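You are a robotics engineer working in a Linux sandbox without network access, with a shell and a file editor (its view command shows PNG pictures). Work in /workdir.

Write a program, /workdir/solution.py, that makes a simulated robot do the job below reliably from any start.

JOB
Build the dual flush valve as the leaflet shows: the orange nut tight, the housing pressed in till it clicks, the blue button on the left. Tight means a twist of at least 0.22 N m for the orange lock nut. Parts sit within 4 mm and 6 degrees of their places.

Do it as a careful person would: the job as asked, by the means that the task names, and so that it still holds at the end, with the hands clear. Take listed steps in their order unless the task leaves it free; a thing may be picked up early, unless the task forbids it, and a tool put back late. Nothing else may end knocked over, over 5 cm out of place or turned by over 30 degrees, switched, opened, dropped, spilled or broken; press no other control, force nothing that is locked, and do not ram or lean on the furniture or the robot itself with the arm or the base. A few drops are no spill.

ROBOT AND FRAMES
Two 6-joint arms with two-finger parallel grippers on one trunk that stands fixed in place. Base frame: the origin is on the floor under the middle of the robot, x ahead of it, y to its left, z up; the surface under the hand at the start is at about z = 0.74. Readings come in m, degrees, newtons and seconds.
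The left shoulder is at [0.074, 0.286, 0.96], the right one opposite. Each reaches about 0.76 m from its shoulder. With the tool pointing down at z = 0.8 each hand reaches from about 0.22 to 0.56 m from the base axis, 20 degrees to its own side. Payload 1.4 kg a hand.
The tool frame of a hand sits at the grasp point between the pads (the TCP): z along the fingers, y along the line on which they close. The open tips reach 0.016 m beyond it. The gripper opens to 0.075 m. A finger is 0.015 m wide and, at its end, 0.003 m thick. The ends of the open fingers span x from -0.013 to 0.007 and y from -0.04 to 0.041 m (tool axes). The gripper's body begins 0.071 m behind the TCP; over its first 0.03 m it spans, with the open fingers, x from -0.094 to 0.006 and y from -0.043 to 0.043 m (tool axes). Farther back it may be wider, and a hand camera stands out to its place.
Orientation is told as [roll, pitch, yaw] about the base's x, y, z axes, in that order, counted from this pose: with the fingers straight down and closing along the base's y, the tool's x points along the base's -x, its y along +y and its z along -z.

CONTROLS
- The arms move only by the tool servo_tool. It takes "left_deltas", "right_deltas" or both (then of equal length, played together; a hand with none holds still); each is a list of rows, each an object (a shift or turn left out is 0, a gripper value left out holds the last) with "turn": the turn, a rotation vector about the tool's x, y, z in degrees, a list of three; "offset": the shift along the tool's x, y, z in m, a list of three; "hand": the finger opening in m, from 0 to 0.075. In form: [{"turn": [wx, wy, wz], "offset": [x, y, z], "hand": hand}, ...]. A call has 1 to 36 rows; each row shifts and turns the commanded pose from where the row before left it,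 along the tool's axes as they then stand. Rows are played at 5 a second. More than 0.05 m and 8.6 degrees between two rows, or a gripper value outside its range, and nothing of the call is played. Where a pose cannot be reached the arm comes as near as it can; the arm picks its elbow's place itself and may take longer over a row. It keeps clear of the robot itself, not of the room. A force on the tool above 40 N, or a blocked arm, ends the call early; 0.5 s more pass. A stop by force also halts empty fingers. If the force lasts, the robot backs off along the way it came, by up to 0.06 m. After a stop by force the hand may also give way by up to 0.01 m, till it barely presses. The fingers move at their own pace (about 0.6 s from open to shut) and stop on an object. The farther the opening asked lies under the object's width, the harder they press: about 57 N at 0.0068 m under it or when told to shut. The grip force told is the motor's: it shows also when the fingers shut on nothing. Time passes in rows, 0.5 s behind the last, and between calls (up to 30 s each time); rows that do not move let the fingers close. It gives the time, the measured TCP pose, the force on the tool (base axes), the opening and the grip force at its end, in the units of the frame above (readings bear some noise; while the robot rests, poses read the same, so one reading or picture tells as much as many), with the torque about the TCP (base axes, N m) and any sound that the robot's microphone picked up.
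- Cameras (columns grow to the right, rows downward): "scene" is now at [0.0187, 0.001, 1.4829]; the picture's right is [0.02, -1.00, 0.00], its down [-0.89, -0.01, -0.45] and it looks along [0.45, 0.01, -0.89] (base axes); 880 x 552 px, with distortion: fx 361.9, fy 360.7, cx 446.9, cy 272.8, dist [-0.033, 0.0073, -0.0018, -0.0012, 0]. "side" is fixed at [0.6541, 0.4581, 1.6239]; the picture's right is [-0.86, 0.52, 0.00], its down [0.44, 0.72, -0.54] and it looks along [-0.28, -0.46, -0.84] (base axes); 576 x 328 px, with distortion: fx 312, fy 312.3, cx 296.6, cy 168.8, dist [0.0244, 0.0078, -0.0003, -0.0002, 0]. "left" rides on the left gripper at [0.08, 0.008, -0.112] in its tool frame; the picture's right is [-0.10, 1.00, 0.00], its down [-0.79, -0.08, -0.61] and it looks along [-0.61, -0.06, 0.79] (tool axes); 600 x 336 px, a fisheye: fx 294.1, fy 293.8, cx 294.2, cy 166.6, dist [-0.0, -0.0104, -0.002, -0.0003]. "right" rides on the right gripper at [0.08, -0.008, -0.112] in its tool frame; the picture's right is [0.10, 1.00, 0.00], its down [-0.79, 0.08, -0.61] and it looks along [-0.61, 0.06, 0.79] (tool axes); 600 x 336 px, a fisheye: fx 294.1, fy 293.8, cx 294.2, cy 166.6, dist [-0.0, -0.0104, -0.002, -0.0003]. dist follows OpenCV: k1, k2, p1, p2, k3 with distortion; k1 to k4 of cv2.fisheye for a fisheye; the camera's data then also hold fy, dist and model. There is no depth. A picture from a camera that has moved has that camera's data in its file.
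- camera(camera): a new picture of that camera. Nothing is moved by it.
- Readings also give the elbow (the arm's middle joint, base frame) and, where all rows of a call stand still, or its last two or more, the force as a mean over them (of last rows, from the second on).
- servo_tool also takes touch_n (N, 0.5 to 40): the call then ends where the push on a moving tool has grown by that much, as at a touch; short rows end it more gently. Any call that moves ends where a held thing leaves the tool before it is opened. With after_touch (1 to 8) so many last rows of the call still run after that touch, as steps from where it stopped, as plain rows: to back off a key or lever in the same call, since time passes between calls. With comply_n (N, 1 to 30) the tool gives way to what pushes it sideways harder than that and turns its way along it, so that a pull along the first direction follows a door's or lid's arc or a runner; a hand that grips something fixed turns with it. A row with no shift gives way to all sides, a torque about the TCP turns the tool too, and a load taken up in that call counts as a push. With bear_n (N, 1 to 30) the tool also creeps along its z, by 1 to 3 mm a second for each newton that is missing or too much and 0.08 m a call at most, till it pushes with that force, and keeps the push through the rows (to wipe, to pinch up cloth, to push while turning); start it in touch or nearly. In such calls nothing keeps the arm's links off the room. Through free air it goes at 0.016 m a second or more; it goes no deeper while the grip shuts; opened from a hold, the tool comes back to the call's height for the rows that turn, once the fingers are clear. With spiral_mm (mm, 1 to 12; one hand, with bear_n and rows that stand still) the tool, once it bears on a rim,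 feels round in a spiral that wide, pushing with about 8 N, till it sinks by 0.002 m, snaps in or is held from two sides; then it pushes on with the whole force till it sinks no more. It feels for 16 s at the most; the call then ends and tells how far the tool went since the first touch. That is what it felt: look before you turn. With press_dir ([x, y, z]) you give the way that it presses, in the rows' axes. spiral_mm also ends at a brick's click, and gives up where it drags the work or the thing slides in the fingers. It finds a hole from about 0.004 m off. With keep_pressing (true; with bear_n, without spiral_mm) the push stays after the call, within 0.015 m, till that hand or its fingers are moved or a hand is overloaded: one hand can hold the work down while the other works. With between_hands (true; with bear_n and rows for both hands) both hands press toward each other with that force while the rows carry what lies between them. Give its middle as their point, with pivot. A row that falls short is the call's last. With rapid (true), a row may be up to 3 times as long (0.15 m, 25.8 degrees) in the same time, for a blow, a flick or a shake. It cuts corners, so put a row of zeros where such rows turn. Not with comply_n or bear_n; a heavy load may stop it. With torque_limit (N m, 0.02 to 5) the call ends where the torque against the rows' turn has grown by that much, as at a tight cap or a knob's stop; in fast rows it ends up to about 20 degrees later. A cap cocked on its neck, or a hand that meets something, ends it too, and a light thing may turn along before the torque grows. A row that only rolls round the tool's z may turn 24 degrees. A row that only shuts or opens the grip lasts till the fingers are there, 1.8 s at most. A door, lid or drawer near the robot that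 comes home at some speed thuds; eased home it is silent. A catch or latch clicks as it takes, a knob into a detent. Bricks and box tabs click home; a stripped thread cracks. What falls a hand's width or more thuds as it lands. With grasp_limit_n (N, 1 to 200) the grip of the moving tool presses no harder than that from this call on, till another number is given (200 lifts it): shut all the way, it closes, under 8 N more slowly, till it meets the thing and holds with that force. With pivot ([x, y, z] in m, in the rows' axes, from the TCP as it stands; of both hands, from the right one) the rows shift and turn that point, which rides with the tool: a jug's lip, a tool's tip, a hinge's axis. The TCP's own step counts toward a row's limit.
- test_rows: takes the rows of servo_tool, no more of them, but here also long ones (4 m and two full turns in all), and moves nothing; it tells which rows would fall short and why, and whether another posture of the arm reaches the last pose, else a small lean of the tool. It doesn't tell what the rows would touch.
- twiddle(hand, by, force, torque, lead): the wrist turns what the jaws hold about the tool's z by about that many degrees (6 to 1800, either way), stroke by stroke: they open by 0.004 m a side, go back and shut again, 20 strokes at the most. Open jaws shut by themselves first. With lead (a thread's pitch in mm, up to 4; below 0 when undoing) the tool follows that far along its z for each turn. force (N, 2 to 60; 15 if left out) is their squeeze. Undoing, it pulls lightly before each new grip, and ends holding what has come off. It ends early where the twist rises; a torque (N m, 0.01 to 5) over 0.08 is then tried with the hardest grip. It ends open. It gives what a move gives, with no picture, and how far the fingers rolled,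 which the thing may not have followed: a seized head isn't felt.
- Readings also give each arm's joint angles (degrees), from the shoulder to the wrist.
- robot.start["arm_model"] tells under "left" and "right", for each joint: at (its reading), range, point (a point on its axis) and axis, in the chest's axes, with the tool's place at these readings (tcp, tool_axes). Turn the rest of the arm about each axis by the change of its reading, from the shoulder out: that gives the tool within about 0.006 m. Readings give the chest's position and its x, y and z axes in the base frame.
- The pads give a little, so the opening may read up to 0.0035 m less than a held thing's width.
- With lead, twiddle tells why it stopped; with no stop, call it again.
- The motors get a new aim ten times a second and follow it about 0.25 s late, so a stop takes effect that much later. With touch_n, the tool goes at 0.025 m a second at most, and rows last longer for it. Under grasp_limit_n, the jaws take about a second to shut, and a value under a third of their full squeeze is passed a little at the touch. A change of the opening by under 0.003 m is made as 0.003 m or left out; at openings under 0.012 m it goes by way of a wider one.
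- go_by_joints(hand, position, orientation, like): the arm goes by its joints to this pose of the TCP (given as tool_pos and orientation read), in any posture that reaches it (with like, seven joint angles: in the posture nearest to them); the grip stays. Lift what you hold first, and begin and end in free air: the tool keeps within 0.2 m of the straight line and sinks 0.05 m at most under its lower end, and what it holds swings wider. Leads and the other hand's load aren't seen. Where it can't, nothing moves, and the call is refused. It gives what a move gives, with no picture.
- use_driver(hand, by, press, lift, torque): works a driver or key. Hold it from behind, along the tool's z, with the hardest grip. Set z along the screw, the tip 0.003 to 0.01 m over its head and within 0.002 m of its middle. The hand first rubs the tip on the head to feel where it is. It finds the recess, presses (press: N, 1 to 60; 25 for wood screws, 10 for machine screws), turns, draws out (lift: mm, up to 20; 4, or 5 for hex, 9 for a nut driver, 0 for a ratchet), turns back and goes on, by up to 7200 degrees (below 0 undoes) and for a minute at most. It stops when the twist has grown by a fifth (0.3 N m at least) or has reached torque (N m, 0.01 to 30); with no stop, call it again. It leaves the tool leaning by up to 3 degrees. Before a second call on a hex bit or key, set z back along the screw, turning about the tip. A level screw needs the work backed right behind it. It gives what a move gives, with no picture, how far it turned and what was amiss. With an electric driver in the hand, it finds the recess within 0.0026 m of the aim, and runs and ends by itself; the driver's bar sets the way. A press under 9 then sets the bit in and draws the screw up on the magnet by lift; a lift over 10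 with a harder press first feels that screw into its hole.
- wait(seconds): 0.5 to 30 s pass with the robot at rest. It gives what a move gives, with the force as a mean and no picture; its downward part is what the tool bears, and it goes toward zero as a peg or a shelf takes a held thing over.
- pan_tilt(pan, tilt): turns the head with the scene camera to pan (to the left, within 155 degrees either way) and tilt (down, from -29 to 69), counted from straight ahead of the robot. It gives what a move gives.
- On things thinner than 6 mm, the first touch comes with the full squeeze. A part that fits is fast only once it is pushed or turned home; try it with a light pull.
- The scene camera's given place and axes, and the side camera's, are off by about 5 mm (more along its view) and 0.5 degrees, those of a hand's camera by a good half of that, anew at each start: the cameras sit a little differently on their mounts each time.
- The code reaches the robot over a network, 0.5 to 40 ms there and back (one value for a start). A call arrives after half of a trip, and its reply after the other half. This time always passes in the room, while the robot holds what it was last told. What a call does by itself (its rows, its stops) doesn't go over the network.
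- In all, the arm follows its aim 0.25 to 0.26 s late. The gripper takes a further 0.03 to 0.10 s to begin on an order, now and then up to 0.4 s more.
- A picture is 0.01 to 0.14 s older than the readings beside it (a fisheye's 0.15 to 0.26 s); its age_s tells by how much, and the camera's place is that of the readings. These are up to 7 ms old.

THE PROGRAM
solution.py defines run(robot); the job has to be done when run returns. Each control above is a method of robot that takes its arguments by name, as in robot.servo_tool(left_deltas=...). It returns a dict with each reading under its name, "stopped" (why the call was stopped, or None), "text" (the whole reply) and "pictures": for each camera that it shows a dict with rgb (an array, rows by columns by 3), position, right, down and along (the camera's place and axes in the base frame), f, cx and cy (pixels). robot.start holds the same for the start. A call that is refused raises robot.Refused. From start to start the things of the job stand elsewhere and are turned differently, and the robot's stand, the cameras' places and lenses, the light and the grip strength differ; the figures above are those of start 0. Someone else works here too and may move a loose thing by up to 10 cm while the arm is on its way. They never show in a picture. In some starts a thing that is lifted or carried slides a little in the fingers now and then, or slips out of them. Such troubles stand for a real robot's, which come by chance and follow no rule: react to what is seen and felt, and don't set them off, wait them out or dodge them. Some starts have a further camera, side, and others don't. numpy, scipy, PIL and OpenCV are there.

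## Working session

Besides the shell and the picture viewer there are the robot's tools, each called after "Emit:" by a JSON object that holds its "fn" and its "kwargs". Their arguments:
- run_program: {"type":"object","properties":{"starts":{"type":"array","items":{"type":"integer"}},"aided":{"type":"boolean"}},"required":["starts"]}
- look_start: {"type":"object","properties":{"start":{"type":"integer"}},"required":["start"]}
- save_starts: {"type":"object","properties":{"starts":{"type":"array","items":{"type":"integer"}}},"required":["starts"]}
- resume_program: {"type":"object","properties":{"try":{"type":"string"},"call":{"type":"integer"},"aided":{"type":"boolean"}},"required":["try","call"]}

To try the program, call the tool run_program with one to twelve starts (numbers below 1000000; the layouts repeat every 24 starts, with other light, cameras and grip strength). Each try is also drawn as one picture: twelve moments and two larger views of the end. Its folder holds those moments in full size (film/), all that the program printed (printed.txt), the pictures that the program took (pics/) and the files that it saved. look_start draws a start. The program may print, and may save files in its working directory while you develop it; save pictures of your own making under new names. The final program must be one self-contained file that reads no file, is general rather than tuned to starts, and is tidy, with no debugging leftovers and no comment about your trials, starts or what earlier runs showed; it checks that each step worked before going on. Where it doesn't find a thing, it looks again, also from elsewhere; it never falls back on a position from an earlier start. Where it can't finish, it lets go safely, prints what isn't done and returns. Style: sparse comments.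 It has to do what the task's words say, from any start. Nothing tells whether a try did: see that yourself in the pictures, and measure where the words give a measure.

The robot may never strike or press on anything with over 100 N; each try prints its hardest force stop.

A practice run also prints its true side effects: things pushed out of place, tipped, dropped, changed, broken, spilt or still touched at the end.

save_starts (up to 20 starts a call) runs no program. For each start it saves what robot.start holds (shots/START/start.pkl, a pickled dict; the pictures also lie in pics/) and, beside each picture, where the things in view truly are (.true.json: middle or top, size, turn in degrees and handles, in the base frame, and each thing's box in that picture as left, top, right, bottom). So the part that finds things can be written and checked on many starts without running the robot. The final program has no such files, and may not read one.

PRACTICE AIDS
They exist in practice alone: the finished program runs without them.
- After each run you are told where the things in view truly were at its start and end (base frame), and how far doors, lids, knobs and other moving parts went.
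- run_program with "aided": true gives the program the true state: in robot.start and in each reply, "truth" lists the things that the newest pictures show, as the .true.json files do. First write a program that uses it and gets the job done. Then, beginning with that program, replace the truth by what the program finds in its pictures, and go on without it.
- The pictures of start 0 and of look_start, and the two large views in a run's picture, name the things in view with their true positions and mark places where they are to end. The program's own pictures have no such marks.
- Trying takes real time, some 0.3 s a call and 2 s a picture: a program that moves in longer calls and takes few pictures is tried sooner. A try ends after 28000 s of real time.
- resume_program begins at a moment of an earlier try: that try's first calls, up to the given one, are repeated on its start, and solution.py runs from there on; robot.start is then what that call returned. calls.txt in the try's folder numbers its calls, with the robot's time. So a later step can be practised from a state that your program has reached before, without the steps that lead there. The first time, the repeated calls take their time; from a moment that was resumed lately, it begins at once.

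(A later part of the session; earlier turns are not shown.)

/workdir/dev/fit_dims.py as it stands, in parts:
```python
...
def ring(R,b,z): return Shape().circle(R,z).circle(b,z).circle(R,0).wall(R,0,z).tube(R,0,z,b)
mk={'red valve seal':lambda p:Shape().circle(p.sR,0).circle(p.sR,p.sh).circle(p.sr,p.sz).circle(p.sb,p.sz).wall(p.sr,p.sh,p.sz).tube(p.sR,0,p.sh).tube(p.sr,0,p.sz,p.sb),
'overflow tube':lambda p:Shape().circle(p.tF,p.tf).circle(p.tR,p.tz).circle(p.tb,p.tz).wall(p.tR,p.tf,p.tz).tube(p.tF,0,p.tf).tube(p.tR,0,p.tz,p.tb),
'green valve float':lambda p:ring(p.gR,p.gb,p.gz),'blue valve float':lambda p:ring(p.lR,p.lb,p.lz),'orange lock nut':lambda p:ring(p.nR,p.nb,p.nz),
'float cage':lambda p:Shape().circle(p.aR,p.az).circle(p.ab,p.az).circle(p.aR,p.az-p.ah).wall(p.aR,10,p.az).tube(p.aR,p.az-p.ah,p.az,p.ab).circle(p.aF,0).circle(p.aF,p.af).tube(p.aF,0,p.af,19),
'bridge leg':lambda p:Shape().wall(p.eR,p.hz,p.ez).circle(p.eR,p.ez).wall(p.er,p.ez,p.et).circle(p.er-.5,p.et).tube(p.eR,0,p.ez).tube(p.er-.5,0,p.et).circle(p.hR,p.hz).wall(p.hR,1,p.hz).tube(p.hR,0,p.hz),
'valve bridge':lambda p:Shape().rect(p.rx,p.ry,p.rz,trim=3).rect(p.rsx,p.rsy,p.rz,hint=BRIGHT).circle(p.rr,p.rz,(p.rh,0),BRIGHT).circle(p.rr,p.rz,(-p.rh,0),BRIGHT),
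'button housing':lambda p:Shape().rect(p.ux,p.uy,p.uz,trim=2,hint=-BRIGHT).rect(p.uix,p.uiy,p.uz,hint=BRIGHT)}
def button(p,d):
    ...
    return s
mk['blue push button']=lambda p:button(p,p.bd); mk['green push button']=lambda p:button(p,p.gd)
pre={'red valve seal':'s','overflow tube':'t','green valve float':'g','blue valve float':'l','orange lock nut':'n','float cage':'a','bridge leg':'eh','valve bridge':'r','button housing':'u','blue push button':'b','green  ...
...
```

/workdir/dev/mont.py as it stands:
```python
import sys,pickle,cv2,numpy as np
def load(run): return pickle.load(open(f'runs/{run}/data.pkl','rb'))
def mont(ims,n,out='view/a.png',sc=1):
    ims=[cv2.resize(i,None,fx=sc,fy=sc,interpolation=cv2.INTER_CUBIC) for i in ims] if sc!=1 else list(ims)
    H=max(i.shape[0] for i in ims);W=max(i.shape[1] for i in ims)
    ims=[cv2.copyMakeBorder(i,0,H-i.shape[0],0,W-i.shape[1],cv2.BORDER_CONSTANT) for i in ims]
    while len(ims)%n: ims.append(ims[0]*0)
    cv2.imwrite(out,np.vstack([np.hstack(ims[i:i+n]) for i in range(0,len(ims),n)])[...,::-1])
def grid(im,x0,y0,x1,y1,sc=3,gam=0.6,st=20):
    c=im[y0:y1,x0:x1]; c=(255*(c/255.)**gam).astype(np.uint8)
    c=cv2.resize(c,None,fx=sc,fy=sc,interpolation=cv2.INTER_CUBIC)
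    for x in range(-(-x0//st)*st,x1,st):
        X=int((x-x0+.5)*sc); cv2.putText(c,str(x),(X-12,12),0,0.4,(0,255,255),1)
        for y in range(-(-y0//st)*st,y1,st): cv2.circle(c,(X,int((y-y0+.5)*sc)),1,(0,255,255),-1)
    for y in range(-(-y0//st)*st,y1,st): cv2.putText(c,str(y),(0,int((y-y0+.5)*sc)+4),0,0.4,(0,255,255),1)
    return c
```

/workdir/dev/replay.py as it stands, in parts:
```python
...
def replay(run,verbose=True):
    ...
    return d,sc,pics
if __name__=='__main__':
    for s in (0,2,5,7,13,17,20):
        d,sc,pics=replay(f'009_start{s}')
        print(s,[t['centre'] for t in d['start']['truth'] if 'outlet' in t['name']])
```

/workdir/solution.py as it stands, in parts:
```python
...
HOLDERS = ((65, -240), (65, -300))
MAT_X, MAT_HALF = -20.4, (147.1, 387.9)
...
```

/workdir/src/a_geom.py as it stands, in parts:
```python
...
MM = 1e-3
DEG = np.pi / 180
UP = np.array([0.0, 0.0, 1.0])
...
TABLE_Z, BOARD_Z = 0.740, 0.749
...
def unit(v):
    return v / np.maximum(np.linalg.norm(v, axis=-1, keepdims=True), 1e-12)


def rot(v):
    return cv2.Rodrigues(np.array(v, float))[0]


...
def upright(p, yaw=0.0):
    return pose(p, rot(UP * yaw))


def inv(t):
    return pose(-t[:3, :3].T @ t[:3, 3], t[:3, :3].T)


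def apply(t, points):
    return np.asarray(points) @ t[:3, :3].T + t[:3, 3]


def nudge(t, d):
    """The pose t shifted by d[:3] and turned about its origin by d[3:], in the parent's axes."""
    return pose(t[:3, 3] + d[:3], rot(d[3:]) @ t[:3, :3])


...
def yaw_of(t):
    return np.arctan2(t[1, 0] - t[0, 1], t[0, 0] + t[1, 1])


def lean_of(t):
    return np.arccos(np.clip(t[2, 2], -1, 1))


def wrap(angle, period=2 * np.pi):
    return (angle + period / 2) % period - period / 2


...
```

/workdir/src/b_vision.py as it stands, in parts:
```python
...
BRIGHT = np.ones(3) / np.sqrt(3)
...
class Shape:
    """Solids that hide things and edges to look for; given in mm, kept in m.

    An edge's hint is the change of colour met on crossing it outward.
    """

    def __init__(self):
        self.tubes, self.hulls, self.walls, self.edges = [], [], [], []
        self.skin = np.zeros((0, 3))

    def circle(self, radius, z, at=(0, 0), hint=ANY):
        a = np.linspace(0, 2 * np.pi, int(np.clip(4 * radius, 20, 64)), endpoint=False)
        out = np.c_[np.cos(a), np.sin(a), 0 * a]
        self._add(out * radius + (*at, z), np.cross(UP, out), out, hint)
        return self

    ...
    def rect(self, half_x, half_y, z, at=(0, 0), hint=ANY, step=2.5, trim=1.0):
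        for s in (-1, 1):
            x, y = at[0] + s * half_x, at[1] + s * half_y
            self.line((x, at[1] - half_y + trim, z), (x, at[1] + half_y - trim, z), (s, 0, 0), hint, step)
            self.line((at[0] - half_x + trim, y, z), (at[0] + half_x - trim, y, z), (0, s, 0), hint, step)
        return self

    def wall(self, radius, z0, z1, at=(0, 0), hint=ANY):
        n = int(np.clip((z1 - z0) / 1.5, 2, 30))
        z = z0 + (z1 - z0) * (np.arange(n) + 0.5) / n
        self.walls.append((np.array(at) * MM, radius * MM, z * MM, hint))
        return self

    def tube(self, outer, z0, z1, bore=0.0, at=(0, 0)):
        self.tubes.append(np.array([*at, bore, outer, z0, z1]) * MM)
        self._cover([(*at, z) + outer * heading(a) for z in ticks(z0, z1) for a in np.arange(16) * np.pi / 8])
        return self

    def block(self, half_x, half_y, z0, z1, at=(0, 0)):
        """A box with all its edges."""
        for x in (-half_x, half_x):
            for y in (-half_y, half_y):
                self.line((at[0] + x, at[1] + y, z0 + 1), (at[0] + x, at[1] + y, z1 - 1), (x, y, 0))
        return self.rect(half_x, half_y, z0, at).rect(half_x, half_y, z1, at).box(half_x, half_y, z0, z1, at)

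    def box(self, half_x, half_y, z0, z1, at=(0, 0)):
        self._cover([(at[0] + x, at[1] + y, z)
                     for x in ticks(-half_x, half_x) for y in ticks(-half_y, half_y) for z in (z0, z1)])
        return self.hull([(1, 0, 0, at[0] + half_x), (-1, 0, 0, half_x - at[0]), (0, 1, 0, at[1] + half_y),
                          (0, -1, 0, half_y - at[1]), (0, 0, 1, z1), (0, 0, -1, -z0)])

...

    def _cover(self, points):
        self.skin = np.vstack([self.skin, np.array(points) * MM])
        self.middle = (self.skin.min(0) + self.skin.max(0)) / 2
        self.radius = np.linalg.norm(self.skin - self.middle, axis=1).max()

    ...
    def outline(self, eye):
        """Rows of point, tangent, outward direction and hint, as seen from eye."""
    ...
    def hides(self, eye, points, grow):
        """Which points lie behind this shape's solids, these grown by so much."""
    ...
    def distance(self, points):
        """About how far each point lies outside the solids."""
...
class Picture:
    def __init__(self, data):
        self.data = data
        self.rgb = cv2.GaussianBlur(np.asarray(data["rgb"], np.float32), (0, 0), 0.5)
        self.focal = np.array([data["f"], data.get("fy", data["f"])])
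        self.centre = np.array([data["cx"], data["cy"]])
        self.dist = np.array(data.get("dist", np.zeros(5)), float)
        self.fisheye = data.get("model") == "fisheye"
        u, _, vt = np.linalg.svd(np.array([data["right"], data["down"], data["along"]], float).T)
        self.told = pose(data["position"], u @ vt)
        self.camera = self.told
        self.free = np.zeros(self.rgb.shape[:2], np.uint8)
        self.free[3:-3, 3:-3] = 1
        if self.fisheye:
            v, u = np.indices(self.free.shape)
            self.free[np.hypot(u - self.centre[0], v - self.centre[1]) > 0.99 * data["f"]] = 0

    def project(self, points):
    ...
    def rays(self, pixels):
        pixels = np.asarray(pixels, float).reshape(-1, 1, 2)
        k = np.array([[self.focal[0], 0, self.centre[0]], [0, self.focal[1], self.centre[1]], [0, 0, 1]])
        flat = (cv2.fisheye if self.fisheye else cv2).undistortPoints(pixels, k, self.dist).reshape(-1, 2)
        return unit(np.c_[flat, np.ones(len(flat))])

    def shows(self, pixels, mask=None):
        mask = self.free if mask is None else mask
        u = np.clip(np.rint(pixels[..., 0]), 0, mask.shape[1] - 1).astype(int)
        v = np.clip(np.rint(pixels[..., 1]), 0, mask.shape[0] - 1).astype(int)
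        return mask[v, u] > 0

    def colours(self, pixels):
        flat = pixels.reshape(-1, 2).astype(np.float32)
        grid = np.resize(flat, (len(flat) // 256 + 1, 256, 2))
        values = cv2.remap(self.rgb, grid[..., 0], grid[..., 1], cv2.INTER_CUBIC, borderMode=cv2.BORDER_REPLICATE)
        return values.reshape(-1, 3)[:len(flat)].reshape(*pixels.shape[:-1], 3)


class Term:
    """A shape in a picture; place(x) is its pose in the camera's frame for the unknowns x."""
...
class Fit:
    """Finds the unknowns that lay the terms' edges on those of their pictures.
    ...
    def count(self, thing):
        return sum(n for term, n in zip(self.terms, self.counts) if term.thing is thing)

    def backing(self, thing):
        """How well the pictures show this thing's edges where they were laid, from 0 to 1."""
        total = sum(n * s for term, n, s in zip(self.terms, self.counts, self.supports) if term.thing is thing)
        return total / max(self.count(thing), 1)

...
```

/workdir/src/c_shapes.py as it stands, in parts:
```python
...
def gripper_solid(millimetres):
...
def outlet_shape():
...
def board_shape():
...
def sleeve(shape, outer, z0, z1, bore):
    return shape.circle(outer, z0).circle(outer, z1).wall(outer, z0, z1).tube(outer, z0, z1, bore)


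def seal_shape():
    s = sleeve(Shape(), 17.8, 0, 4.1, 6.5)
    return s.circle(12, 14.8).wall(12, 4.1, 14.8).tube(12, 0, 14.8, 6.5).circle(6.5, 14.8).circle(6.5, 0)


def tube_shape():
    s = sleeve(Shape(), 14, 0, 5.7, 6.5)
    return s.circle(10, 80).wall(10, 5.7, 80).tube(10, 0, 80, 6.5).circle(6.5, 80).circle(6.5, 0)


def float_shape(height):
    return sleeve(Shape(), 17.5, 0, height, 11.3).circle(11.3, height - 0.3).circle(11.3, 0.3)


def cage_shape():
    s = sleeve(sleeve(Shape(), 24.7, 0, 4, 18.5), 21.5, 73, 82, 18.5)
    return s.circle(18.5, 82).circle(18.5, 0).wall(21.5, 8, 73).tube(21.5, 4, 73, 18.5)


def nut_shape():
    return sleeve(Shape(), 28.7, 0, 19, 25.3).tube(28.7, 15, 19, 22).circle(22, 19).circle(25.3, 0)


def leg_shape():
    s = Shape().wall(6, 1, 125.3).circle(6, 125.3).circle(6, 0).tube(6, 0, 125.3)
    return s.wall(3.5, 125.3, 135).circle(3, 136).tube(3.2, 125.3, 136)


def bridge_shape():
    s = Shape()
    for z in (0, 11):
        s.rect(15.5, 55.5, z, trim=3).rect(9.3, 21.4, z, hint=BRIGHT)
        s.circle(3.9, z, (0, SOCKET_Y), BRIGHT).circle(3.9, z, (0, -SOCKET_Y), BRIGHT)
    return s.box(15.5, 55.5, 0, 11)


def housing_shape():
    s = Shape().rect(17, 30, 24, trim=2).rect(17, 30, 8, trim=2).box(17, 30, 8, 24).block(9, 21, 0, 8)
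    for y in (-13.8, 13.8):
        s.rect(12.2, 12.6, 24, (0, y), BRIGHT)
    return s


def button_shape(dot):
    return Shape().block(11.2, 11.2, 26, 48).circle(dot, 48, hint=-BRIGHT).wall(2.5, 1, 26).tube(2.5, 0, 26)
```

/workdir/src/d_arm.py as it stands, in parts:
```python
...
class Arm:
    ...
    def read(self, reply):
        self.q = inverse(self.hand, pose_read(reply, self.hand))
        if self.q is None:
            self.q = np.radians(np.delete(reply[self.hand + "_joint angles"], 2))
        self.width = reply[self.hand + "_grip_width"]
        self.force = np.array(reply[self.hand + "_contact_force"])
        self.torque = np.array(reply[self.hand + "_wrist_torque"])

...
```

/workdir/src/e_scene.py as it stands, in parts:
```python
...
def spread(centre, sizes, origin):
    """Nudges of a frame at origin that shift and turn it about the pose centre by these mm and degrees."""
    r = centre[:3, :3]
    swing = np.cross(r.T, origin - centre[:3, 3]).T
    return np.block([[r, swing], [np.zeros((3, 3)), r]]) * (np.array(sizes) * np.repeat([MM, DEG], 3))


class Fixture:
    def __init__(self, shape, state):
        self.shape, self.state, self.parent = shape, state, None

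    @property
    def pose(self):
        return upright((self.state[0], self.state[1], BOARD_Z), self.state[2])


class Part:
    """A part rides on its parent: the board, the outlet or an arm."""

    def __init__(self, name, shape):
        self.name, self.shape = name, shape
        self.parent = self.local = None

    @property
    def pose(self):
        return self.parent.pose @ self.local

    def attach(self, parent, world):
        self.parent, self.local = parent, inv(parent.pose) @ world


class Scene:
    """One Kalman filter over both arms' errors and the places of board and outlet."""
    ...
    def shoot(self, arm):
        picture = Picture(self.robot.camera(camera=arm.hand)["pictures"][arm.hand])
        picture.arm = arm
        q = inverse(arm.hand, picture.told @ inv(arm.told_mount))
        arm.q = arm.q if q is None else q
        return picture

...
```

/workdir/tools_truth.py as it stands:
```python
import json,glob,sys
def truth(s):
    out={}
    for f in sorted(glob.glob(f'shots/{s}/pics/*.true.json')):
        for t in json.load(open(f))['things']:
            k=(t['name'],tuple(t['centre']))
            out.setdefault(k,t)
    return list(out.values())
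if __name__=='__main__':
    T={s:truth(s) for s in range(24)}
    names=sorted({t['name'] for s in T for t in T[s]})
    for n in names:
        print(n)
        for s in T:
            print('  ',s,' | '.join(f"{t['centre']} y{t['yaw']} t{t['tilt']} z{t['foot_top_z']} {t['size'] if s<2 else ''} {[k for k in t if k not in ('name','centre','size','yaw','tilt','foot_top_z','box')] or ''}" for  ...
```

```bash
cd /workdir && python - <<'E'
s=open('src/b_vision.py').read()
s=s.replace('''    An edge's hint is the change of colour met on crossing it outward.
''','''    An edge's hint is the change of colour met on crossing it outward. The skin is a set of points
    on the outside, the core one inside the material.
''')
s=s.replace("        self.skin = np.zeros((0, 3))\n","        self.skin = self.core = np.zeros((0, 3))\n")
s=s.replace('''    def _cover(self, points):''','''    def filled(self, xs, ys, zs):
        self.core = np.vstack([self.core, np.array(list(product(xs, ys, zs))) * MM])
        return self

    def filled_ring(self, radius, *zs):
        for a in np.arange(12) * np.pi / 6:
            self.filled([radius * np.cos(a)], [radius * np.sin(a)], zs)
        return self

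    def _cover(self, points):''')
open('src/b_vision.py','w').write(s)
s=open('src/c_shapes.py').read()
s=s.replace("s = sleeve(Shape(), 17.8, 0, 4.1, 6.5)\n","s = sleeve(Shape(), 17.8, 0, 4.1, 6.5).filled_ring(15, 2).filled_ring(9.5, 12)\n")
s=s.replace("s = sleeve(Shape(), 14, 0, 5.7, 6.5)\n","s = sleeve(Shape(), 14, 0, 5.7, 6.5).filled_ring(8, 10, 40, 70)\n")
s=s.replace("    return sleeve(Shape(), 17.5, 0, height, 11.3).circle(11.3, height - 0.3).circle(11.3, 0.3)","    s = sleeve(Shape(), 17.5, 0, height, 11.3).filled_ring(14.5, 3, height - 3)\n    return s.circle(11.3, height - 0.3).circle(11.3, 0.3)")
s=s.replace("21.5, 73, 82, 18.5)\n","21.5, 73, 82, 18.5).filled_ring(21, 2, 78)\n")
s=s.replace("    return sleeve(Shape(), 28.7, 0, 19, 25.3).tube(28.7, 15, 19, 22).circle(22, 19).circle(25.3, 0)","    s = sleeve(Shape(), 28.7, 0, 19, 25.3).filled_ring(26.5, 5, 16)\n    return s.tube(28.7, 15, 19, 22).circle(22, 19).circle(25.3, 0)")
s=s.replace(".circle(6, 0).tube(6, 0, 125.3)\n",".circle(6, 0).tube(6, 0, 125.3).filled([0], [0], range(20, 125, 8))\n")
s=s.replace("def bridge_shape():\n    s = Shape()\n","def bridge_shape():\n    s = Shape().filled((-12, 12), range(-50, 51, 10), [6]).filled([0], (-32, 32), [6])\n")
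s=s.replace("def housing_shape():\n    s = Shape().rect(17, 30, 24, trim=2).rect(17, 30, 8, trim=2).box(17, 30, 8, 24).block(9, 21, 0, 8)\n","def housing_shape():\n    s = Shape().rect(17, 30, 24, trim=2).rect(17, 30, 8, trim=2).box(17, 30, 8, 24).block(9, 21, 0, 8)\n    s.filled((-14.5, 14.5), range(-28, 29, 7), [23])\n")
s=s.replace("    return Shape().block(11.2, 11.2, 26, 48).circle(dot, 48, hint=-BRIGHT).wall(2.5, 1, 26).tube(2.5, 0, 26)","    s = Shape().block(11.2, 11.2, 26, 48).filled((-9, 9), (-9, 9), (28, 37, 46))\n    return s.circle(dot, 48, hint=-BRIGHT).wall(2.5, 1, 26).tube(2.5, 0, 26)")
open('src/c_shapes.py','w').write(s)
E
cat > dev/t1.py <<'E'
exec(open('/workdir/dev/replay.py').read().split("if __name__")[0])
from tools_truth import truth
SH={'red valve seal':seal_shape(),'overflow tube':tube_shape(),'green valve float':float_shape(20),'blue valve float':float_shape(30),'float cage':cage_shape(),'orange lock nut':nut_shape(),'bridge leg':leg_shape(),'valve bridge':bridge_shape(),'button housing':housing_shape(),'blue push button':button_shape(6.5),'green push button':button_shape(3.5)}
C={k:[] for k in list(SH)+['mat','wood']}; store={}
for s in (0,2,5,7,13,17,20):
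    d,sc,pics=replay(f'009_start{s}',False); T=truth(s)
    o=[t for t in T if 'outlet' in t['name']]; o=np.array(o[0]['centre']) if o else np.array([.51,-.07,0])
    store[s]=([(p.data,p.camera,p.arm.mount) for p in pics],o,T)
    for p in pics:
        g=gripper_solid(75); eye=p.arm.mount[:3,3]
        def cols(P):
            c=apply(inv(p.camera),P); px=p.project(c); k=p.shows(px)&~g.hides(eye,apply(p.arm.mount,c),3*MM)&(np.linalg.norm(c,axis=1)<.5)
            return p.colours(px[k]) if k.any() else np.zeros((0,3))
        mat=cols(np.array([(x,y,0) for x in np.arange(-.14,.11,.02) for y in np.arange(-.36,.36,.02)])); m=np.median(mat,0)
        C['mat'].append(np.c_[mat,mat.mean(1)/m.mean()])
        w=cols(np.array([(x,y,-.009) for x in np.arange(-.14,.2,.02) for y in (-.5,-.45,-.41,.41,.45,.5)])); C['wood'].append(np.c_[w,w.mean(1)/m.mean()])
        for t in T:
            if t['name'] in SH and t['tilt']<2:
                c=cols(apply(upright((*(np.array(t['centre'])-o)[:2],t['foot_top_z'][0]-BOARD_Z),(t['yaw']+90)*DEG),SH[t['name']].core)); C[t['name']].append(np.c_[c,c.mean(1)/m.mean()])
pickle.dump(store,open('dev/survey.pkl','wb'))
for k,v in C.items():
    v=np.vstack(v); mx=v[:,:3].max(1)+8; pc=lambda a:np.percentile(a,[5,20,50,80,95])
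    print(k[:14].ljust(14),len(v),'r',pc(v[:,0]/mx),'g',pc(v[:,1]/mx),'b',pc(v[:,2]/mx),'L',pc(v[:,3]))
E
python dev/t1.py
```

```text
red valve seal 639 r [0.88 0.93 0.95 0.96 0.96] g [0.03 0.08 0.13 0.22 0.26] b [0.01 0.06 0.09 0.18 0.23] L [0.55 0.96 1.42 1.94 2.22]
overflow tube  723 r [0.67 0.8  0.86 0.9  0.93] g [0.53 0.68 0.76 0.82 0.87] b [0.38 0.54 0.65 0.74 0.8 ] L [0.36 0.73 1.11 1.59 2.23]
green valve fl 612 r [0.03 0.11 0.38 0.47 0.74] g [0.42 0.76 0.92 0.95 0.96] b [0.03 0.1  0.33 0.42 0.66] L [0.08 0.26 1.44 2.36 3.63]
blue valve flo 362 r [0.02 0.06 0.21 0.29 0.51] g [0.12 0.21 0.45 0.51 0.65] b [0.62 0.84 0.94 0.95 0.96] L [0.14 0.45 1.67 2.38 3.29]
float cage     624 r [0.89 0.93 0.95 0.96 0.97] g [0.78 0.82 0.87 0.91 0.94] b [0.61 0.68 0.75 0.82 0.9 ] L [1.42 2.29 3.56 4.44 5.16]
orange lock nu 352 r [0.8  0.91 0.95 0.96 0.97] g [0.07 0.22 0.41 0.48 0.62] b [0.   0.02 0.11 0.16 0.37] L [0.34 0.9  2.37 3.25 3.98]
bridge leg     493 r [0.91 0.92 0.94 0.95 0.96] g [0.74 0.77 0.81 0.84 0.86] b [0.53 0.56 0.63 0.67 0.71] L [1.67 2.01 2.41 3.02 3.66]
valve bridge   414 r [0.86 0.92 0.94 0.95 0.96] g [0.76 0.86 0.89 0.92 0.95] b [0.6  0.76 0.83 0.87 0.9 ] L [1.05 1.93 3.06 3.67 3.97]
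button housing 188 r [0.93 0.95 0.95 0.96 0.96] g [0.81 0.84 0.88 0.9  0.92] b [0.64 0.7  0.76 0.82 0.86] L [2.22 2.76 3.41 4.29 4.83]
blue push butt 412 r [0.08 0.14 0.29 0.54 0.92] g [0.3  0.37 0.49 0.63 0.88] b [0.75 0.86 0.91 0.95 0.96] L [0.51 0.74 1.42 2.56 4.65]
green push but 222 r [0.16 0.25 0.41 0.51 0.93] g [0.77 0.84 0.92 0.95 0.96] b [0.06 0.19 0.34 0.43 0.61] L [0.36 0.61 1.7  2.35 3.03]
mat            11912 r [0.65 0.8  0.85 0.91 0.96] g [0.51 0.71 0.77 0.83 0.92] b [0.33 0.62 0.69 0.76 0.87] L [0.42 0.78 1.   1.75 4.4 ]
wood           889 r [0.94 0.95 0.96 0.97 0.97] g [0.66 0.72 0.79 0.83 0.86] b [0.38 0.45 0.54 0.62 0.67] L [2.36 3.21 3.88 4.51 4.95]
```

```bash
cd /workdir && cat > src/f_find.py <<'E'
# ---------------------------------------------------------------- finding loose parts

TILE = 40 * MM
TILES = [np.array([x, y, 0]) * TILE for x in np.arange(-6, 5) + 0.25 for y in np.arange(-13, 14)]
SPOTS = np.array([(x, y, 0) for x in np.arange(-4.5, 5) for y in np.arange(-4.5, 5)]) * TILE / 10
BOARD_MIDDLE, BOARD_HALF = np.array([MAT_X, 0]) * MM, np.array([0.150, 0.390])


def ground(points):
    """The height of board or table under these points, in the board's frame."""
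    return np.where((np.abs(points[..., :2] - BOARD_MIDDLE) < BOARD_HALF).all(-1), 0, TABLE_Z - BOARD_Z)


def resting(shape, turn, spots):
    """The spots raised so that the shape, turned so, stands on the ground there."""
    skin = shape.skin @ turn.T
    skin = skin[skin[:, 2] < skin[:, 2].min() + 10 * MM]
    return spots + UP * ((ground(spots[:, None] + skin) - skin[:, 2]).max(1) - spots[:, 2])[:, None]


def tints(picture):
    """Masks of the colours that parts have, judged against the mat."""
    mat = np.array([(x, y, 0) for x in np.arange(-0.14, 0.11, 0.02) for y in np.arange(-0.36, 0.37, 0.02)])
    pixels = picture.project(apply(inv(picture.camera), mat))
    seen = picture.colours(pixels)[picture.shows(pixels, picture.clear)]
    level = np.percentile(seen, 40, axis=0) + 1 if len(seen) > 20 else np.array([46.0, 42.0, 38.0])
    rgb = picture.rgb * (level.mean() / level) + 6
    r, g, b = np.moveaxis(rgb, 2, 0)
    grey = rgb.min(2) > 0.74 * rgb.max(2)
    return {"red": (r > 2.2 * g) & (r > 2.2 * b), "orange": (r > 1.4 * g) & (r > 2.3 * b) & (g > 1.3 * b),
            "green": (g > 1.3 * r) & (g > 1.3 * b), "blue": (b > 1.5 * r) & (b > 1.25 * g),
            "grey": grey, "pale": grey & (g > 1.7 * level.mean())}


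def edge_maps(picture):
    """For eight directions, how much more of an edge than usual runs near each pixel."""
    dx, dy = (cv2.Sobel(picture.rgb, cv2.CV_32F, *order) / 8 for order in ((1, 0), (0, 1)))
    floor, whole = 2.5 + 0.03 * picture.rgb.mean(2), np.sqrt((dx ** 2 + dy ** 2).sum(2))
    v, u = np.indices(whole.shape, np.float32)
    maps = []
    for c, s in zip(np.cos(np.arange(8) * np.pi / 8).tolist(), np.sin(np.arange(8) * np.pi / 8).tolist()):
        size = np.linalg.norm(c * dx + s * dy, axis=2)
        beside = np.maximum(*(cv2.remap(size, u + k * c, v + k * s, cv2.INTER_LINEAR) for k in (-1, 1)))
        edge = np.maximum(size - floor, 0) / (size + floor) * (size >= beside) * (size > 0.9 * whole)
        edge = cv2.GaussianBlur(cv2.dilate(np.sqrt(edge), np.ones((3, 3), np.uint8)), (0, 0), 0.8)
        maps.append((edge - 0.7 * cv2.blur(edge, (25, 25)) - 0.1) * picture.clear)
    return np.array(maps, np.float16)


def prepare(picture):
    if picture.clear is None:
        v, u = np.mgrid[1:picture.free.shape[0]:3, 1:picture.free.shape[1]:3]
        far = apply(picture.mount, picture.rays(np.c_[u.ravel(), v.ravel()]))
        hidden = gripper_solid(round(picture.width / MM)).hides(picture.mount[:3, 3], far, 2 * MM).reshape(u.shape)
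        picture.clear = picture.free * (1 - cv2.resize(hidden.astype(np.uint8), picture.free.shape[::-1]))
        picture.edges = edge_maps(picture)
        picture.tints = {name: cv2.dilate(mask.astype(np.uint8), np.ones((2, 2), np.uint8)) * picture.clear
                         for name, mask in tints(picture).items()}


@lru_cache(None)
def template(shape, direction):
    """Some of the shape's edge points, and as many a little farther along, as seen from that direction."""
    eye = shape.middle + 0.35 * unit(np.array(direction, float))
    rows = shape.outline(eye)
    rows = rows[~shape.hides(eye, rows[:, :3], -0.25 * MM)]
    rows = rows[np.linspace(0, len(rows) - 1, min(len(rows), 80)).astype(int)]
    return np.vstack([rows[:, :3], rows[:, :3] + 1e-4 * rows[:, 3:6], shape.core]), len(rows)


def pixel_index(picture, pixels):
    height, width = picture.free.shape
    return np.clip(pixels[..., 1] + 0.5, 0, height - 1).astype(int), np.clip(pixels[..., 0] + 0.5, 0, width - 1).astype(int)


def tint_share(part, pictures, place):
    """The share of the part's material that has its colour, if it stands at this place."""
    hits = seen = 0
    for picture in pictures:
        index = pixel_index(picture, picture.project(apply(inv(picture.camera) @ place, part.shape.core)))
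        hits, seen = hits + picture.tints[part.tint][index].sum(), seen + picture.clear[index].sum()
    return hits / (seen + 1)


def views_of(pictures, point, most=5):
    """The pictures that show this point from nearest."""
    views = []
    for picture in pictures:
        seen = apply(inv(picture.camera), point)
        if np.linalg.norm(seen) < 0.55 and picture.shows(picture.project(seen), picture.clear):
            views.append((np.linalg.norm(seen), len(views), picture))
    return [view[2] for view in sorted(views)[:most]]


def attitudes(part, tile, rests):
    """The ways in which the part may lie on this tile."""
    beyond = np.abs(tile[:2] - BOARD_MIDDLE) - BOARD_HALF
    edge = np.eye(3)[beyond.argmax()] * np.sign(tile[beyond.argmax()])
    leans = [0, 11, 22] if abs(beyond.max()) < 0.6 * TILE + 15 * MM else [0]
    for rest in map(rot, np.radians(rests)):
        if part.symmetry == ROUND and abs(rest[2, 2]) > 0.99:
            yaws = [0]
        else:
            period = 2 * np.pi / (part.symmetry if abs(rest[2, 2]) > 0.99 else 1)
            yaws = np.linspace(0, period, int(period * part.shape.radius / (7 * MM)) + 1, endpoint=False)
        for yaw, lean in product(yaws, leans):
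            yield rot(np.cross(UP, edge) * lean * DEG) @ rot(UP * yaw) @ rest


def scan(part, tile, turn, views):
    """The spot on a tile at which the part, turned so, matches best."""
    spots = resting(part.shape, turn, tile + SPOTS - turn @ part.shape.middle)
    base, score = pose(spots.mean(0), turn), 0
    for picture in views:
        seen = inv(picture.camera) @ base
        points, n = template(part.shape, tuple(np.rint(5 * unit(inv(seen)[:3, 3] - part.shape.middle))))
        pixels = picture.project(apply(seen, points))
        along = pixels[n:2 * n] - pixels[:n]
        bins = np.rint(np.arctan2(along[:, 0], -along[:, 1]) * 8 / np.pi).astype(int) % 8
        middles = picture.project(apply(inv(picture.camera), np.vstack([base[:3, 3], spots]) + turn @ part.shape.middle))
        shifts = (middles[1:] - middles[0])[:, None]
        score += picture.edges[(bins, *pixel_index(picture, pixels[:n] + shifts))].mean(1, dtype=float)
        index = pixel_index(picture, pixels[2 * n:] + shifts)
        score += 0.3 * (picture.tints[part.tint][index] - 0.8 * picture.clear[index]).mean(1)
    return score.max() / (len(views) + 1), pose(spots[score.argmax()], turn)


def refine(part, place, views, known):
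    """The pose near place that fits best, and how convincing it is."""
    def seen(i, at):
        return lambda x: inv(views[i].camera @ pose(x[6 + 3 * i:][:3])) @ at(x)

    def here(x):
        return nudge(place, x[:6])

    terms = [Term(picture, part.shape, seen(i, here), [(s, seen(i, lambda x, t=t: t), MM) for s, t in known],
                  picture.clear, thing=part) for i, picture in enumerate(views)]
    sizes = spread(place @ pose(part.shape.middle), (3, 3, 3, 5, 5, 5), place[:3, 3])
    fit = Fit(terms, block_diag(sizes, np.eye(3 * len(views)) * 0.8 * MM), 50)
    found = here(fit.x)
    afloat = abs(resting(part.shape, found[:3, :3], found[None, :3, 3])[0, 2] - found[2, 3])
    trust = fit.count(part) / (fit.count(part) + 40) / (1 + (afloat / (12 * MM)) ** 2)
    return fit.backing(part) * tint_share(part, views, found) * trust, found


def overlaps(shape, place, known):
    core = apply(place, shape.core)
    return any((other.distance(apply(inv(at), core)) < 0).mean() > 0.15 for other, at in known)


def search(part, pictures, known, rests, tiles=TILES):
    """The part's most convincing place in the board's frame; known lists the shapes and places of other things."""
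    for picture in pictures:
        prepare(picture)
    guesses = []
    for tile in tiles:
        views = views_of(pictures, tile + 10 * MM * UP, 4)
        column = (tile + 1.5 * SPOTS)[:, None] + np.outer(np.linspace(-6, 22, 5) * MM, UP)
        votes = [p.tints[part.tint][pixel_index(p, p.project(apply(inv(p.camera), column)))] for p in views]
        if views and (np.mean(votes, axis=0) > 0.6).sum() > 5:
            guesses += [scan(part, tile, turn, views) for turn in attitudes(part, tile, rests)]
    tried, results = [], [(0.0, None)]
    for _, place in sorted(guesses, key=lambda guess: -guess[0])[:200]:
        ends = apply(place, part.shape.middle + np.outer([-1, 1], part.shape.middle * UP))
        if all(np.abs(ends - other).max() > 9 * MM for other in tried) and not overlaps(part.shape, place, known):
            tried.append(ends)
            results.append(refine(part, place, views_of(pictures, apply(place, part.shape.middle)), known))
            if len(tried) == 6:
                break
    return max(results, key=lambda result: result[0])
E
python - <<'E'
s=open('/workdir/src/b_vision.py').read()
s=s.replace("        self.camera = self.told\n","        self.arm = self.width = self.mount = self.camera = self.clear = self.edges = self.tints = None\n")
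open('/workdir/src/b_vision.py','w').write(s)
s=open('/workdir/src/e_scene.py').read()
s=s.replace("        picture.arm = arm\n","        picture.arm, picture.width, picture.mount = arm, arm.width, arm.mount\n")
a=s.index('class Part:'); b=s.index('    @property\n    def pose(self):\n        return self.parent.pose')
s=s[:a]+'''ROUND = 24


class Part:
    """A part rides on its parent: the board, the outlet or an arm."""

    def __init__(self, name, shape, tint, symmetry):
        self.name, self.shape, self.tint, self.symmetry = name, shape, tint, symmetry
        self.parent = self.local = None

'''+s[b:]
open('/workdir/src/e_scene.py','w').write(s)
E
cat > dev/t2.py <<'E'
exec(open('/workdir/dev/vis.py').read())
PARTS=[Part('orange lock nut',nut_shape(),'orange',ROUND),Part('red valve seal',seal_shape(),'red',ROUND),Part('green valve float',float_shape(20),'green',ROUND),Part('blue valve float',float_shape(30),'blue',ROUND),Part('blue push button',button_shape(6.5),'blue',4),Part('green push button',button_shape(3.5),'green',4),Part('valve bridge',bridge_shape(),'pale',2),Part('float cage',cage_shape(),'pale',ROUND),Part('button housing',housing_shape(),'pale',2),Part('overflow tube',tube_shape(),'grey',ROUND)]
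store=pickle.load(open('dev/survey.pkl','rb'))
def pictures(s):
    pics=[]
    for data,cam,m in store[s][0]:
        p=Picture(data); p.camera=cam; p.mount=m; p.width=.075; pics.append(p)
    return pics
if __name__=='__main__':
  for s in map(int,sys.argv[1:]):
    _,o,T=store[s]; pics=pictures(s)
    known=[(outlet_shape(),np.eye(4)),(board_shape(),np.eye(4))]+[(leg_shape(),pose((x*MM,y*MM,0))) for x,y in HOLDERS]
    print('start',s)
    for part in PARTS:
        t0=time.time(); sc,pl=search(part,pics,known,[(0,0,0)])
        t=[t for t in T if t['name']==part.name]
        if pl is None: print('  ',part.name,'none'); continue
        e=(apply(pl,part.shape.middle)+(o[0],o[1],BOARD_Z)-t[0]['centre'])/MM if t else None
        print('  ',part.name[:12].ljust(12),'%.2f'%sc,e if e is None else e.round(0),'lean %.0f'%(lean_of(pl)/DEG),t[0]['tilt'] if t else '', 'yaw %.0f'%(wrap(yaw_of(pl)/DEG-90-t[0]['yaw'],360/part.symmetry)) if t and part.symmetry<9 else '','%.1fs'%(time.time()-t0))
        if sc>.2: known.append((part.shape,pl))
E
python dev/t2.py 2 17 7
```

```text
start 2
   orange lock  0.49 [-1.  1.  2.] lean 17 16  1.2s
   red valve se 0.62 [-0.  0. -0.] lean 0 0  0.4s
   green valve  0.55 [-0.  2. -1.] lean 1 0  0.4s
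   blue valve f 0.54 [-0.  1. -1.] lean 1 0  0.5s
   blue push bu 0.47 [ 0.  0. -0.] lean 1 0 yaw 0 0.6s
   green push b 0.44 [0. 0. 0.] lean 3 0 yaw 0 0.5s
   valve bridge 0.59 [-0.  1. -0.] lean 2 0 yaw 0 10.8s
   float cage   0.44 [-1.  1. -0.] lean 1 0  1.3s
   button housi 0.49 [-0.  0. -2.] lean 1 0 yaw 0 7.7s
   overflow tub 0.53 [ 2.  2. -2.] lean 1 0  1.4s
start 17
   orange lock  0.69 [-0.  1.  1.] lean 0 0  1.3s
   red valve se 0.65 [-0.  1.  0.] lean 0 0  0.5s
   green valve  0.59 [ 0.  1. -1.] lean 1 0  0.4s
   blue valve f 0.55 [-1.  1.  0.] lean 0 0  0.4s
   blue push bu 0.50 [-0.  0.  0.] lean 0 0 yaw 3 0.5s
   green push b 0.27 [ 0. -1.  0.] lean 1 0 yaw 0 0.6s
   valve bridge 0.67 [-0.  1.  0.] lean 1 0 yaw 0 11.4s
   float cage   0.56 [-0.  1. -1.] lean 14 13  1.2s
   button housi 0.50 [-0.  0. -1.] lean 2 0 yaw -0 8.2s
   overflow tub 0.22 [ 207. -314.   30.] lean 8 93  1.3s
start 7
   orange lock  0.55 [-0.  0.  1.] lean 0 0  1.3s
   red valve se 0.55 [-0.  1.  1.] lean 2 0  0.3s
   green valve  0.56 [ 0.  1. -1.] lean 1 0  0.6s
   blue valve f 0.51 [-0.  2.  0.] lean 2 0  0.5s
   blue push bu 0.45 [-0. -0. -0.] lean 1 0 yaw -6 0.6s
   green push b 0.49 [-0.  0. -0.] lean 0 0 yaw -0 0.8s
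   valve bridge 0.51 [-3.  3.  3.] lean 8 8 yaw 0 12.1s
   float cage   0.44 [-1.  1. -0.] lean 1 0  1.4s
   button housi 0.45 [ 0. -1. -2.] lean 3 0 yaw 0 8.6s
   overflow tub 0.54 [-1.  0. -0.] lean 0 0  1.3s
```

```bash
cd /workdir && sed -i 's/t0=time.time(); sc,pl=search(part,pics,known,\[(0,0,0)\])/t0=time.time(); sc,pl=search(part,pics,known,[(0,0,0)])\n        if sc<.3 and "tube" in part.name: sc,pl=search(part,pics,known,[(0,93,0)])\n        f=search(part,pics,known+[(Shape().tube(60,-20,100),pose(apply(pl,part.shape.middle)*(1,1,0)))],[(0,0,0)])[0] if part.symmetry!=2 or s in(0,5) else 0/; s/%(time.time()-t0))/%(time.time()-t0),"false %.2f"%f)/' dev/t2.py && (python dev/t2.py 0 5 17 > /tmp/a.txt & python dev/t2.py 13 20 > /tmp/b.txt; wait; cat /tmp/a.txt /tmp/b.txt)
```

```text
start 0
   orange lock  0.43 [-1.  2.  2.] lean 1 0  1.1s false 0.01
   red valve se 0.47 [ 0.  1. -1.] lean 2 0  0.7s false 0.04
   green valve  0.38 [ 2.  2. -1.] lean 26 23  0.4s false 0.00
   blue valve f 0.48 [ 1.  1. -1.] lean 1 0  0.7s false 0.17
   blue push bu 0.31 [-1. -1.  1.] lean 6 0 yaw -9 0.9s false 0.14
   green push b 0.10 [-45. 550.   7.] lean 3 0 yaw -44 0.6s false 0.00
   valve bridge 0.13 [22. 47.  1.] lean 7 0 yaw 76 8.7s false 0.11
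   float cage   0.42 [-1.  2. -1.] lean 1 0  1.4s false 0.15
   button housi 0.29 [ 3. -2.  0.] lean 6 0 yaw 1 7.0s false 0.24
   overflow tub 0.38 [ 0. -0. -3.] lean 0 0  1.4s false 0.23
start 5
   orange lock  0.50 [-0.  1.  0.] lean 1 0  1.4s false 0.04
   red valve se 0.52 [ 1.  1. -1.] lean 2 0  0.9s false 0.05
   green valve  0.46 [-1.  2. -0.] lean 1 0  0.4s false 0.00
   blue valve f 0.47 [-1.  1.  1.] lean 1 0  1.1s false 0.12
   blue push bu 0.44 [ 0.  0. -0.] lean 1 0 yaw -0 1.2s false 0.16
   green push b 0.48 [0. 0. 0.] lean 2 0 yaw 1 1.0s false 0.11
   valve bridge 0.56 [ 1. -0. -0.] lean 1 0 yaw -0 18.4s false 0.25
   float cage   0.42 [-1. -0. -1.] lean 1 0  2.4s false 0.15
   button housi 0.36 [-0.  0. -2.] lean 2 3 yaw 2 13.0s false 0.24
   overflow tub 0.44 [-0.  1. -1.] lean 0 0  2.6s false 0.31
start 17
   orange lock  0.69 [-0.  1.  1.] lean 0 0  1.6s false 0.02
   red valve se 0.65 [-0.  1.  0.] lean 0 0  0.8s false 0.05
   green valve  0.59 [ 0.  1. -1.] lean 1 0  0.6s false 0.06
   blue valve f 0.55 [-1.  1.  0.] lean 0 0  0.7s false 0.08
   blue push bu 0.50 [-0.  0.  0.] lean 0 0 yaw 3 1.0s false 0.18
   green push b 0.27 [ 0. -1.  0.] lean 1 0 yaw 0 1.1s false 0.13
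   valve bridge 0.67 [-0.  1.  0.] lean 1 0 yaw 0 11.5s false 0.00
   float cage   0.56 [-0.  1. -1.] lean 14 13  2.2s false 0.21
   button housi 0.50 [-0.  0. -1.] lean 2 0 yaw -0 8.1s false 0.00
   overflow tub 0.41 [-0.  2. -1.] lean 94 93  27.0s false 0.22
start 13
   orange lock  0.43 [-0. -0.  1.] lean 18 17  1.0s false 0.04
   red valve se 0.56 [-1.  2.  1.] lean 1 0  0.4s false 0.08
   green valve  0.49 [0. 1. 0.] lean 1 0  0.3s false 0.03
   blue valve f 0.56 [0. 1. 0.] lean 1 0  0.7s false 0.13
   blue push bu 0.39 [ 0. -0.  1.] lean 5 0 yaw -2 0.8s false 0.08
   green push b 0.26 [-1.  2.  1.] lean 2 0 yaw -4 0.6s false 0.15
   valve bridge 0.59 [-1.  1.  1.] lean 2 0 yaw -0 5.9s false 0.00
   float cage   0.45 [-0.  2. -0.] lean 1 0  1.9s false 0.22
   button housi 0.25 [120.  20.   5.] lean 8 28 yaw 49 4.4s false 0.00
   overflow tub 0.30 [325. -94. -37.] lean 90 0  17.9s false 0.27
start 20
   orange lock  0.56 [-1.  1.  2.] lean 0 0  2.1s false 0.03
   red valve se 0.54 [ 1.  1. -1.] lean 2 0  1.4s false 0.05
   green valve  0.65 [ 0.  0. -1.] lean 1 0  0.9s false 0.22
   blue valve f 0.59 [-0.  0. -0.] lean 19 18  1.1s false 0.07
   blue push bu 0.27 [ 0. -1.  0.] lean 2 0 yaw 7 1.4s false 0.16
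   green push b 0.37 [ 1. -0. -0.] lean 0 0 yaw -3 0.9s false 0.12
   valve bridge 0.68 [-0. -0.  1.] lean 1 0 yaw 0 11.4s false 0.00
   float cage   0.60 [-1.  0.  0.] lean 0 0  2.1s false 0.13
   button housi 0.48 [ 1. -2. -2.] lean 3 0 yaw 1 8.3s false 0.00
   overflow tub 0.59 [ 0. -0. -0.] lean 0 0  2.3s false 0.16
```

```bash
cd /workdir
cat runs/008_start9/calls.txt | head -8; ls runs/008_start9 runs/007_start9; cat dev/exp2.py; python - <<'E'
import pickle
d=pickle.load(open('/workdir/runs/009_start2/data.pkl','rb'))
print(d['start']['text'][:1500])
E
```

```text
1 4.6 s servo_tool
2 7.5 s servo_tool
3 9.3 s servo_tool
4 10.4 s servo_tool
5 11.5 s servo_tool
6 12.7 s servo_tool
7 13.8 s servo_tool
8 14.9 s servo_tool
runs/007_start9:
calls.txt
data.pkl
film
film.png
pics
printed.txt
solution.py

runs/008_start9:
calls.txt
data.pkl
film
film.png
pics
printed.txt
solution.py
import pickle
def run(robot):
    L,R=Arm(robot,'left',np.zeros(24)),Arm(robot,'right',np.zeros(24)); L.other=R; R.other=L
    def go(a,p,az,t):
        q=a.solve(pose(p,attitude(az*DEG,t*DEG))); a.follow(np.linspace(a.q,q,int(np.abs(q-a.q).max()/(4*DEG))+3)[1:])
    go(L,[.3,.35,1.0],0,0); go(R,[.40,-.08,.95],35,15)
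    log=[]; a0=R.q.copy(); R.command([a0-2*DEG],5)
    for c in np.r_[np.arange(-2,1.5,.05),np.arange(1.5,-2,-.05)]:
        R.command([a0+c*DEG],2); log.append(('ramp',R.aim,R.q))
    rng=np.random.default_rng(0)
    for c in np.cumsum(rng.normal(size=30)*.25):
        R.command([a0+c*DEG+LAG*k for k in(1.6,-1.5,1.4,-1.3,1.2,-1.1,1,-.9,.8,-.7,.6,0)],2); log.append(('dither',R.aim,R.q))
    for c in np.cumsum(rng.normal(size=30)*.25):
        R.command([a0+c*DEG-LAG*2.2]*3+[a0+c*DEG+LAG],5); log.append(('oneside',R.aim-LAG,R.q))
    pickle.dump((a0,log),open('data.pkl','wb'))
clock: 0.0
left_tool_pos: [0.2745, 0.4409, 0.9676]
left_orientation: [0.2, 0.8, 0.5]
left_contact_force: [-0.2, -0.1, 0.8]
left_wrist_torque: [0.04, 0.03, 0.0]
left_grip_width: 0.0749
left_grasp_force: 0.0
left_joint angles: [-28.4, 5.6, 0.0, 101.7, 73.4, 90.5, -27.9]
left_elbow: [0.1, 0.322, 1.223]
right_tool_pos: [0.2808, -0.1782, 1.0286]
right_orientation: [0.7, 0.2, 0.5]
right_contact_force: [-0.3, 0.0, 0.0]
right_wrist_torque: [0.02, 0.0, -0.03]
right_grip_width: 0.0749
right_grasp_force: 0.0
right_joint angles: [24.3, 5.1, 0.0, 88.3, 86.6, 89.2, 23.8]
right_elbow: [0.0991, -0.2821, 1.2231]
chest position: [-0.0002, 0.0, 0.96]
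chest axes: [[1.0, 0.0, 0.0], [0.0, 1.0, 0.0], [0.0, 0.0, 1.0]]
```

```bash
cd /workdir && python - <<'E'
import sys; sys.path+=['/workdir/dev']
from vis import *
import glob
best=[]
ims=[]
for s,i,box in ((7,3,(330,0,600,230)),(7,8,(100,0,400,230)),(2,8,(100,0,400,230)),(17,8,(100,0,400,230))):
    d=load(f'009_start{s}'); S=[x for x in d['shots'] if x['tag']=='survey']
    im=np.asarray(S[i]['pic']['rgb'])[::-1,::-1]
    ims.append(im[box[1]:box[3],box[0]:box[2]])
mont(ims,2,sc=2.5)
E
ls pics | head; ls start0
```

```text
pics
```

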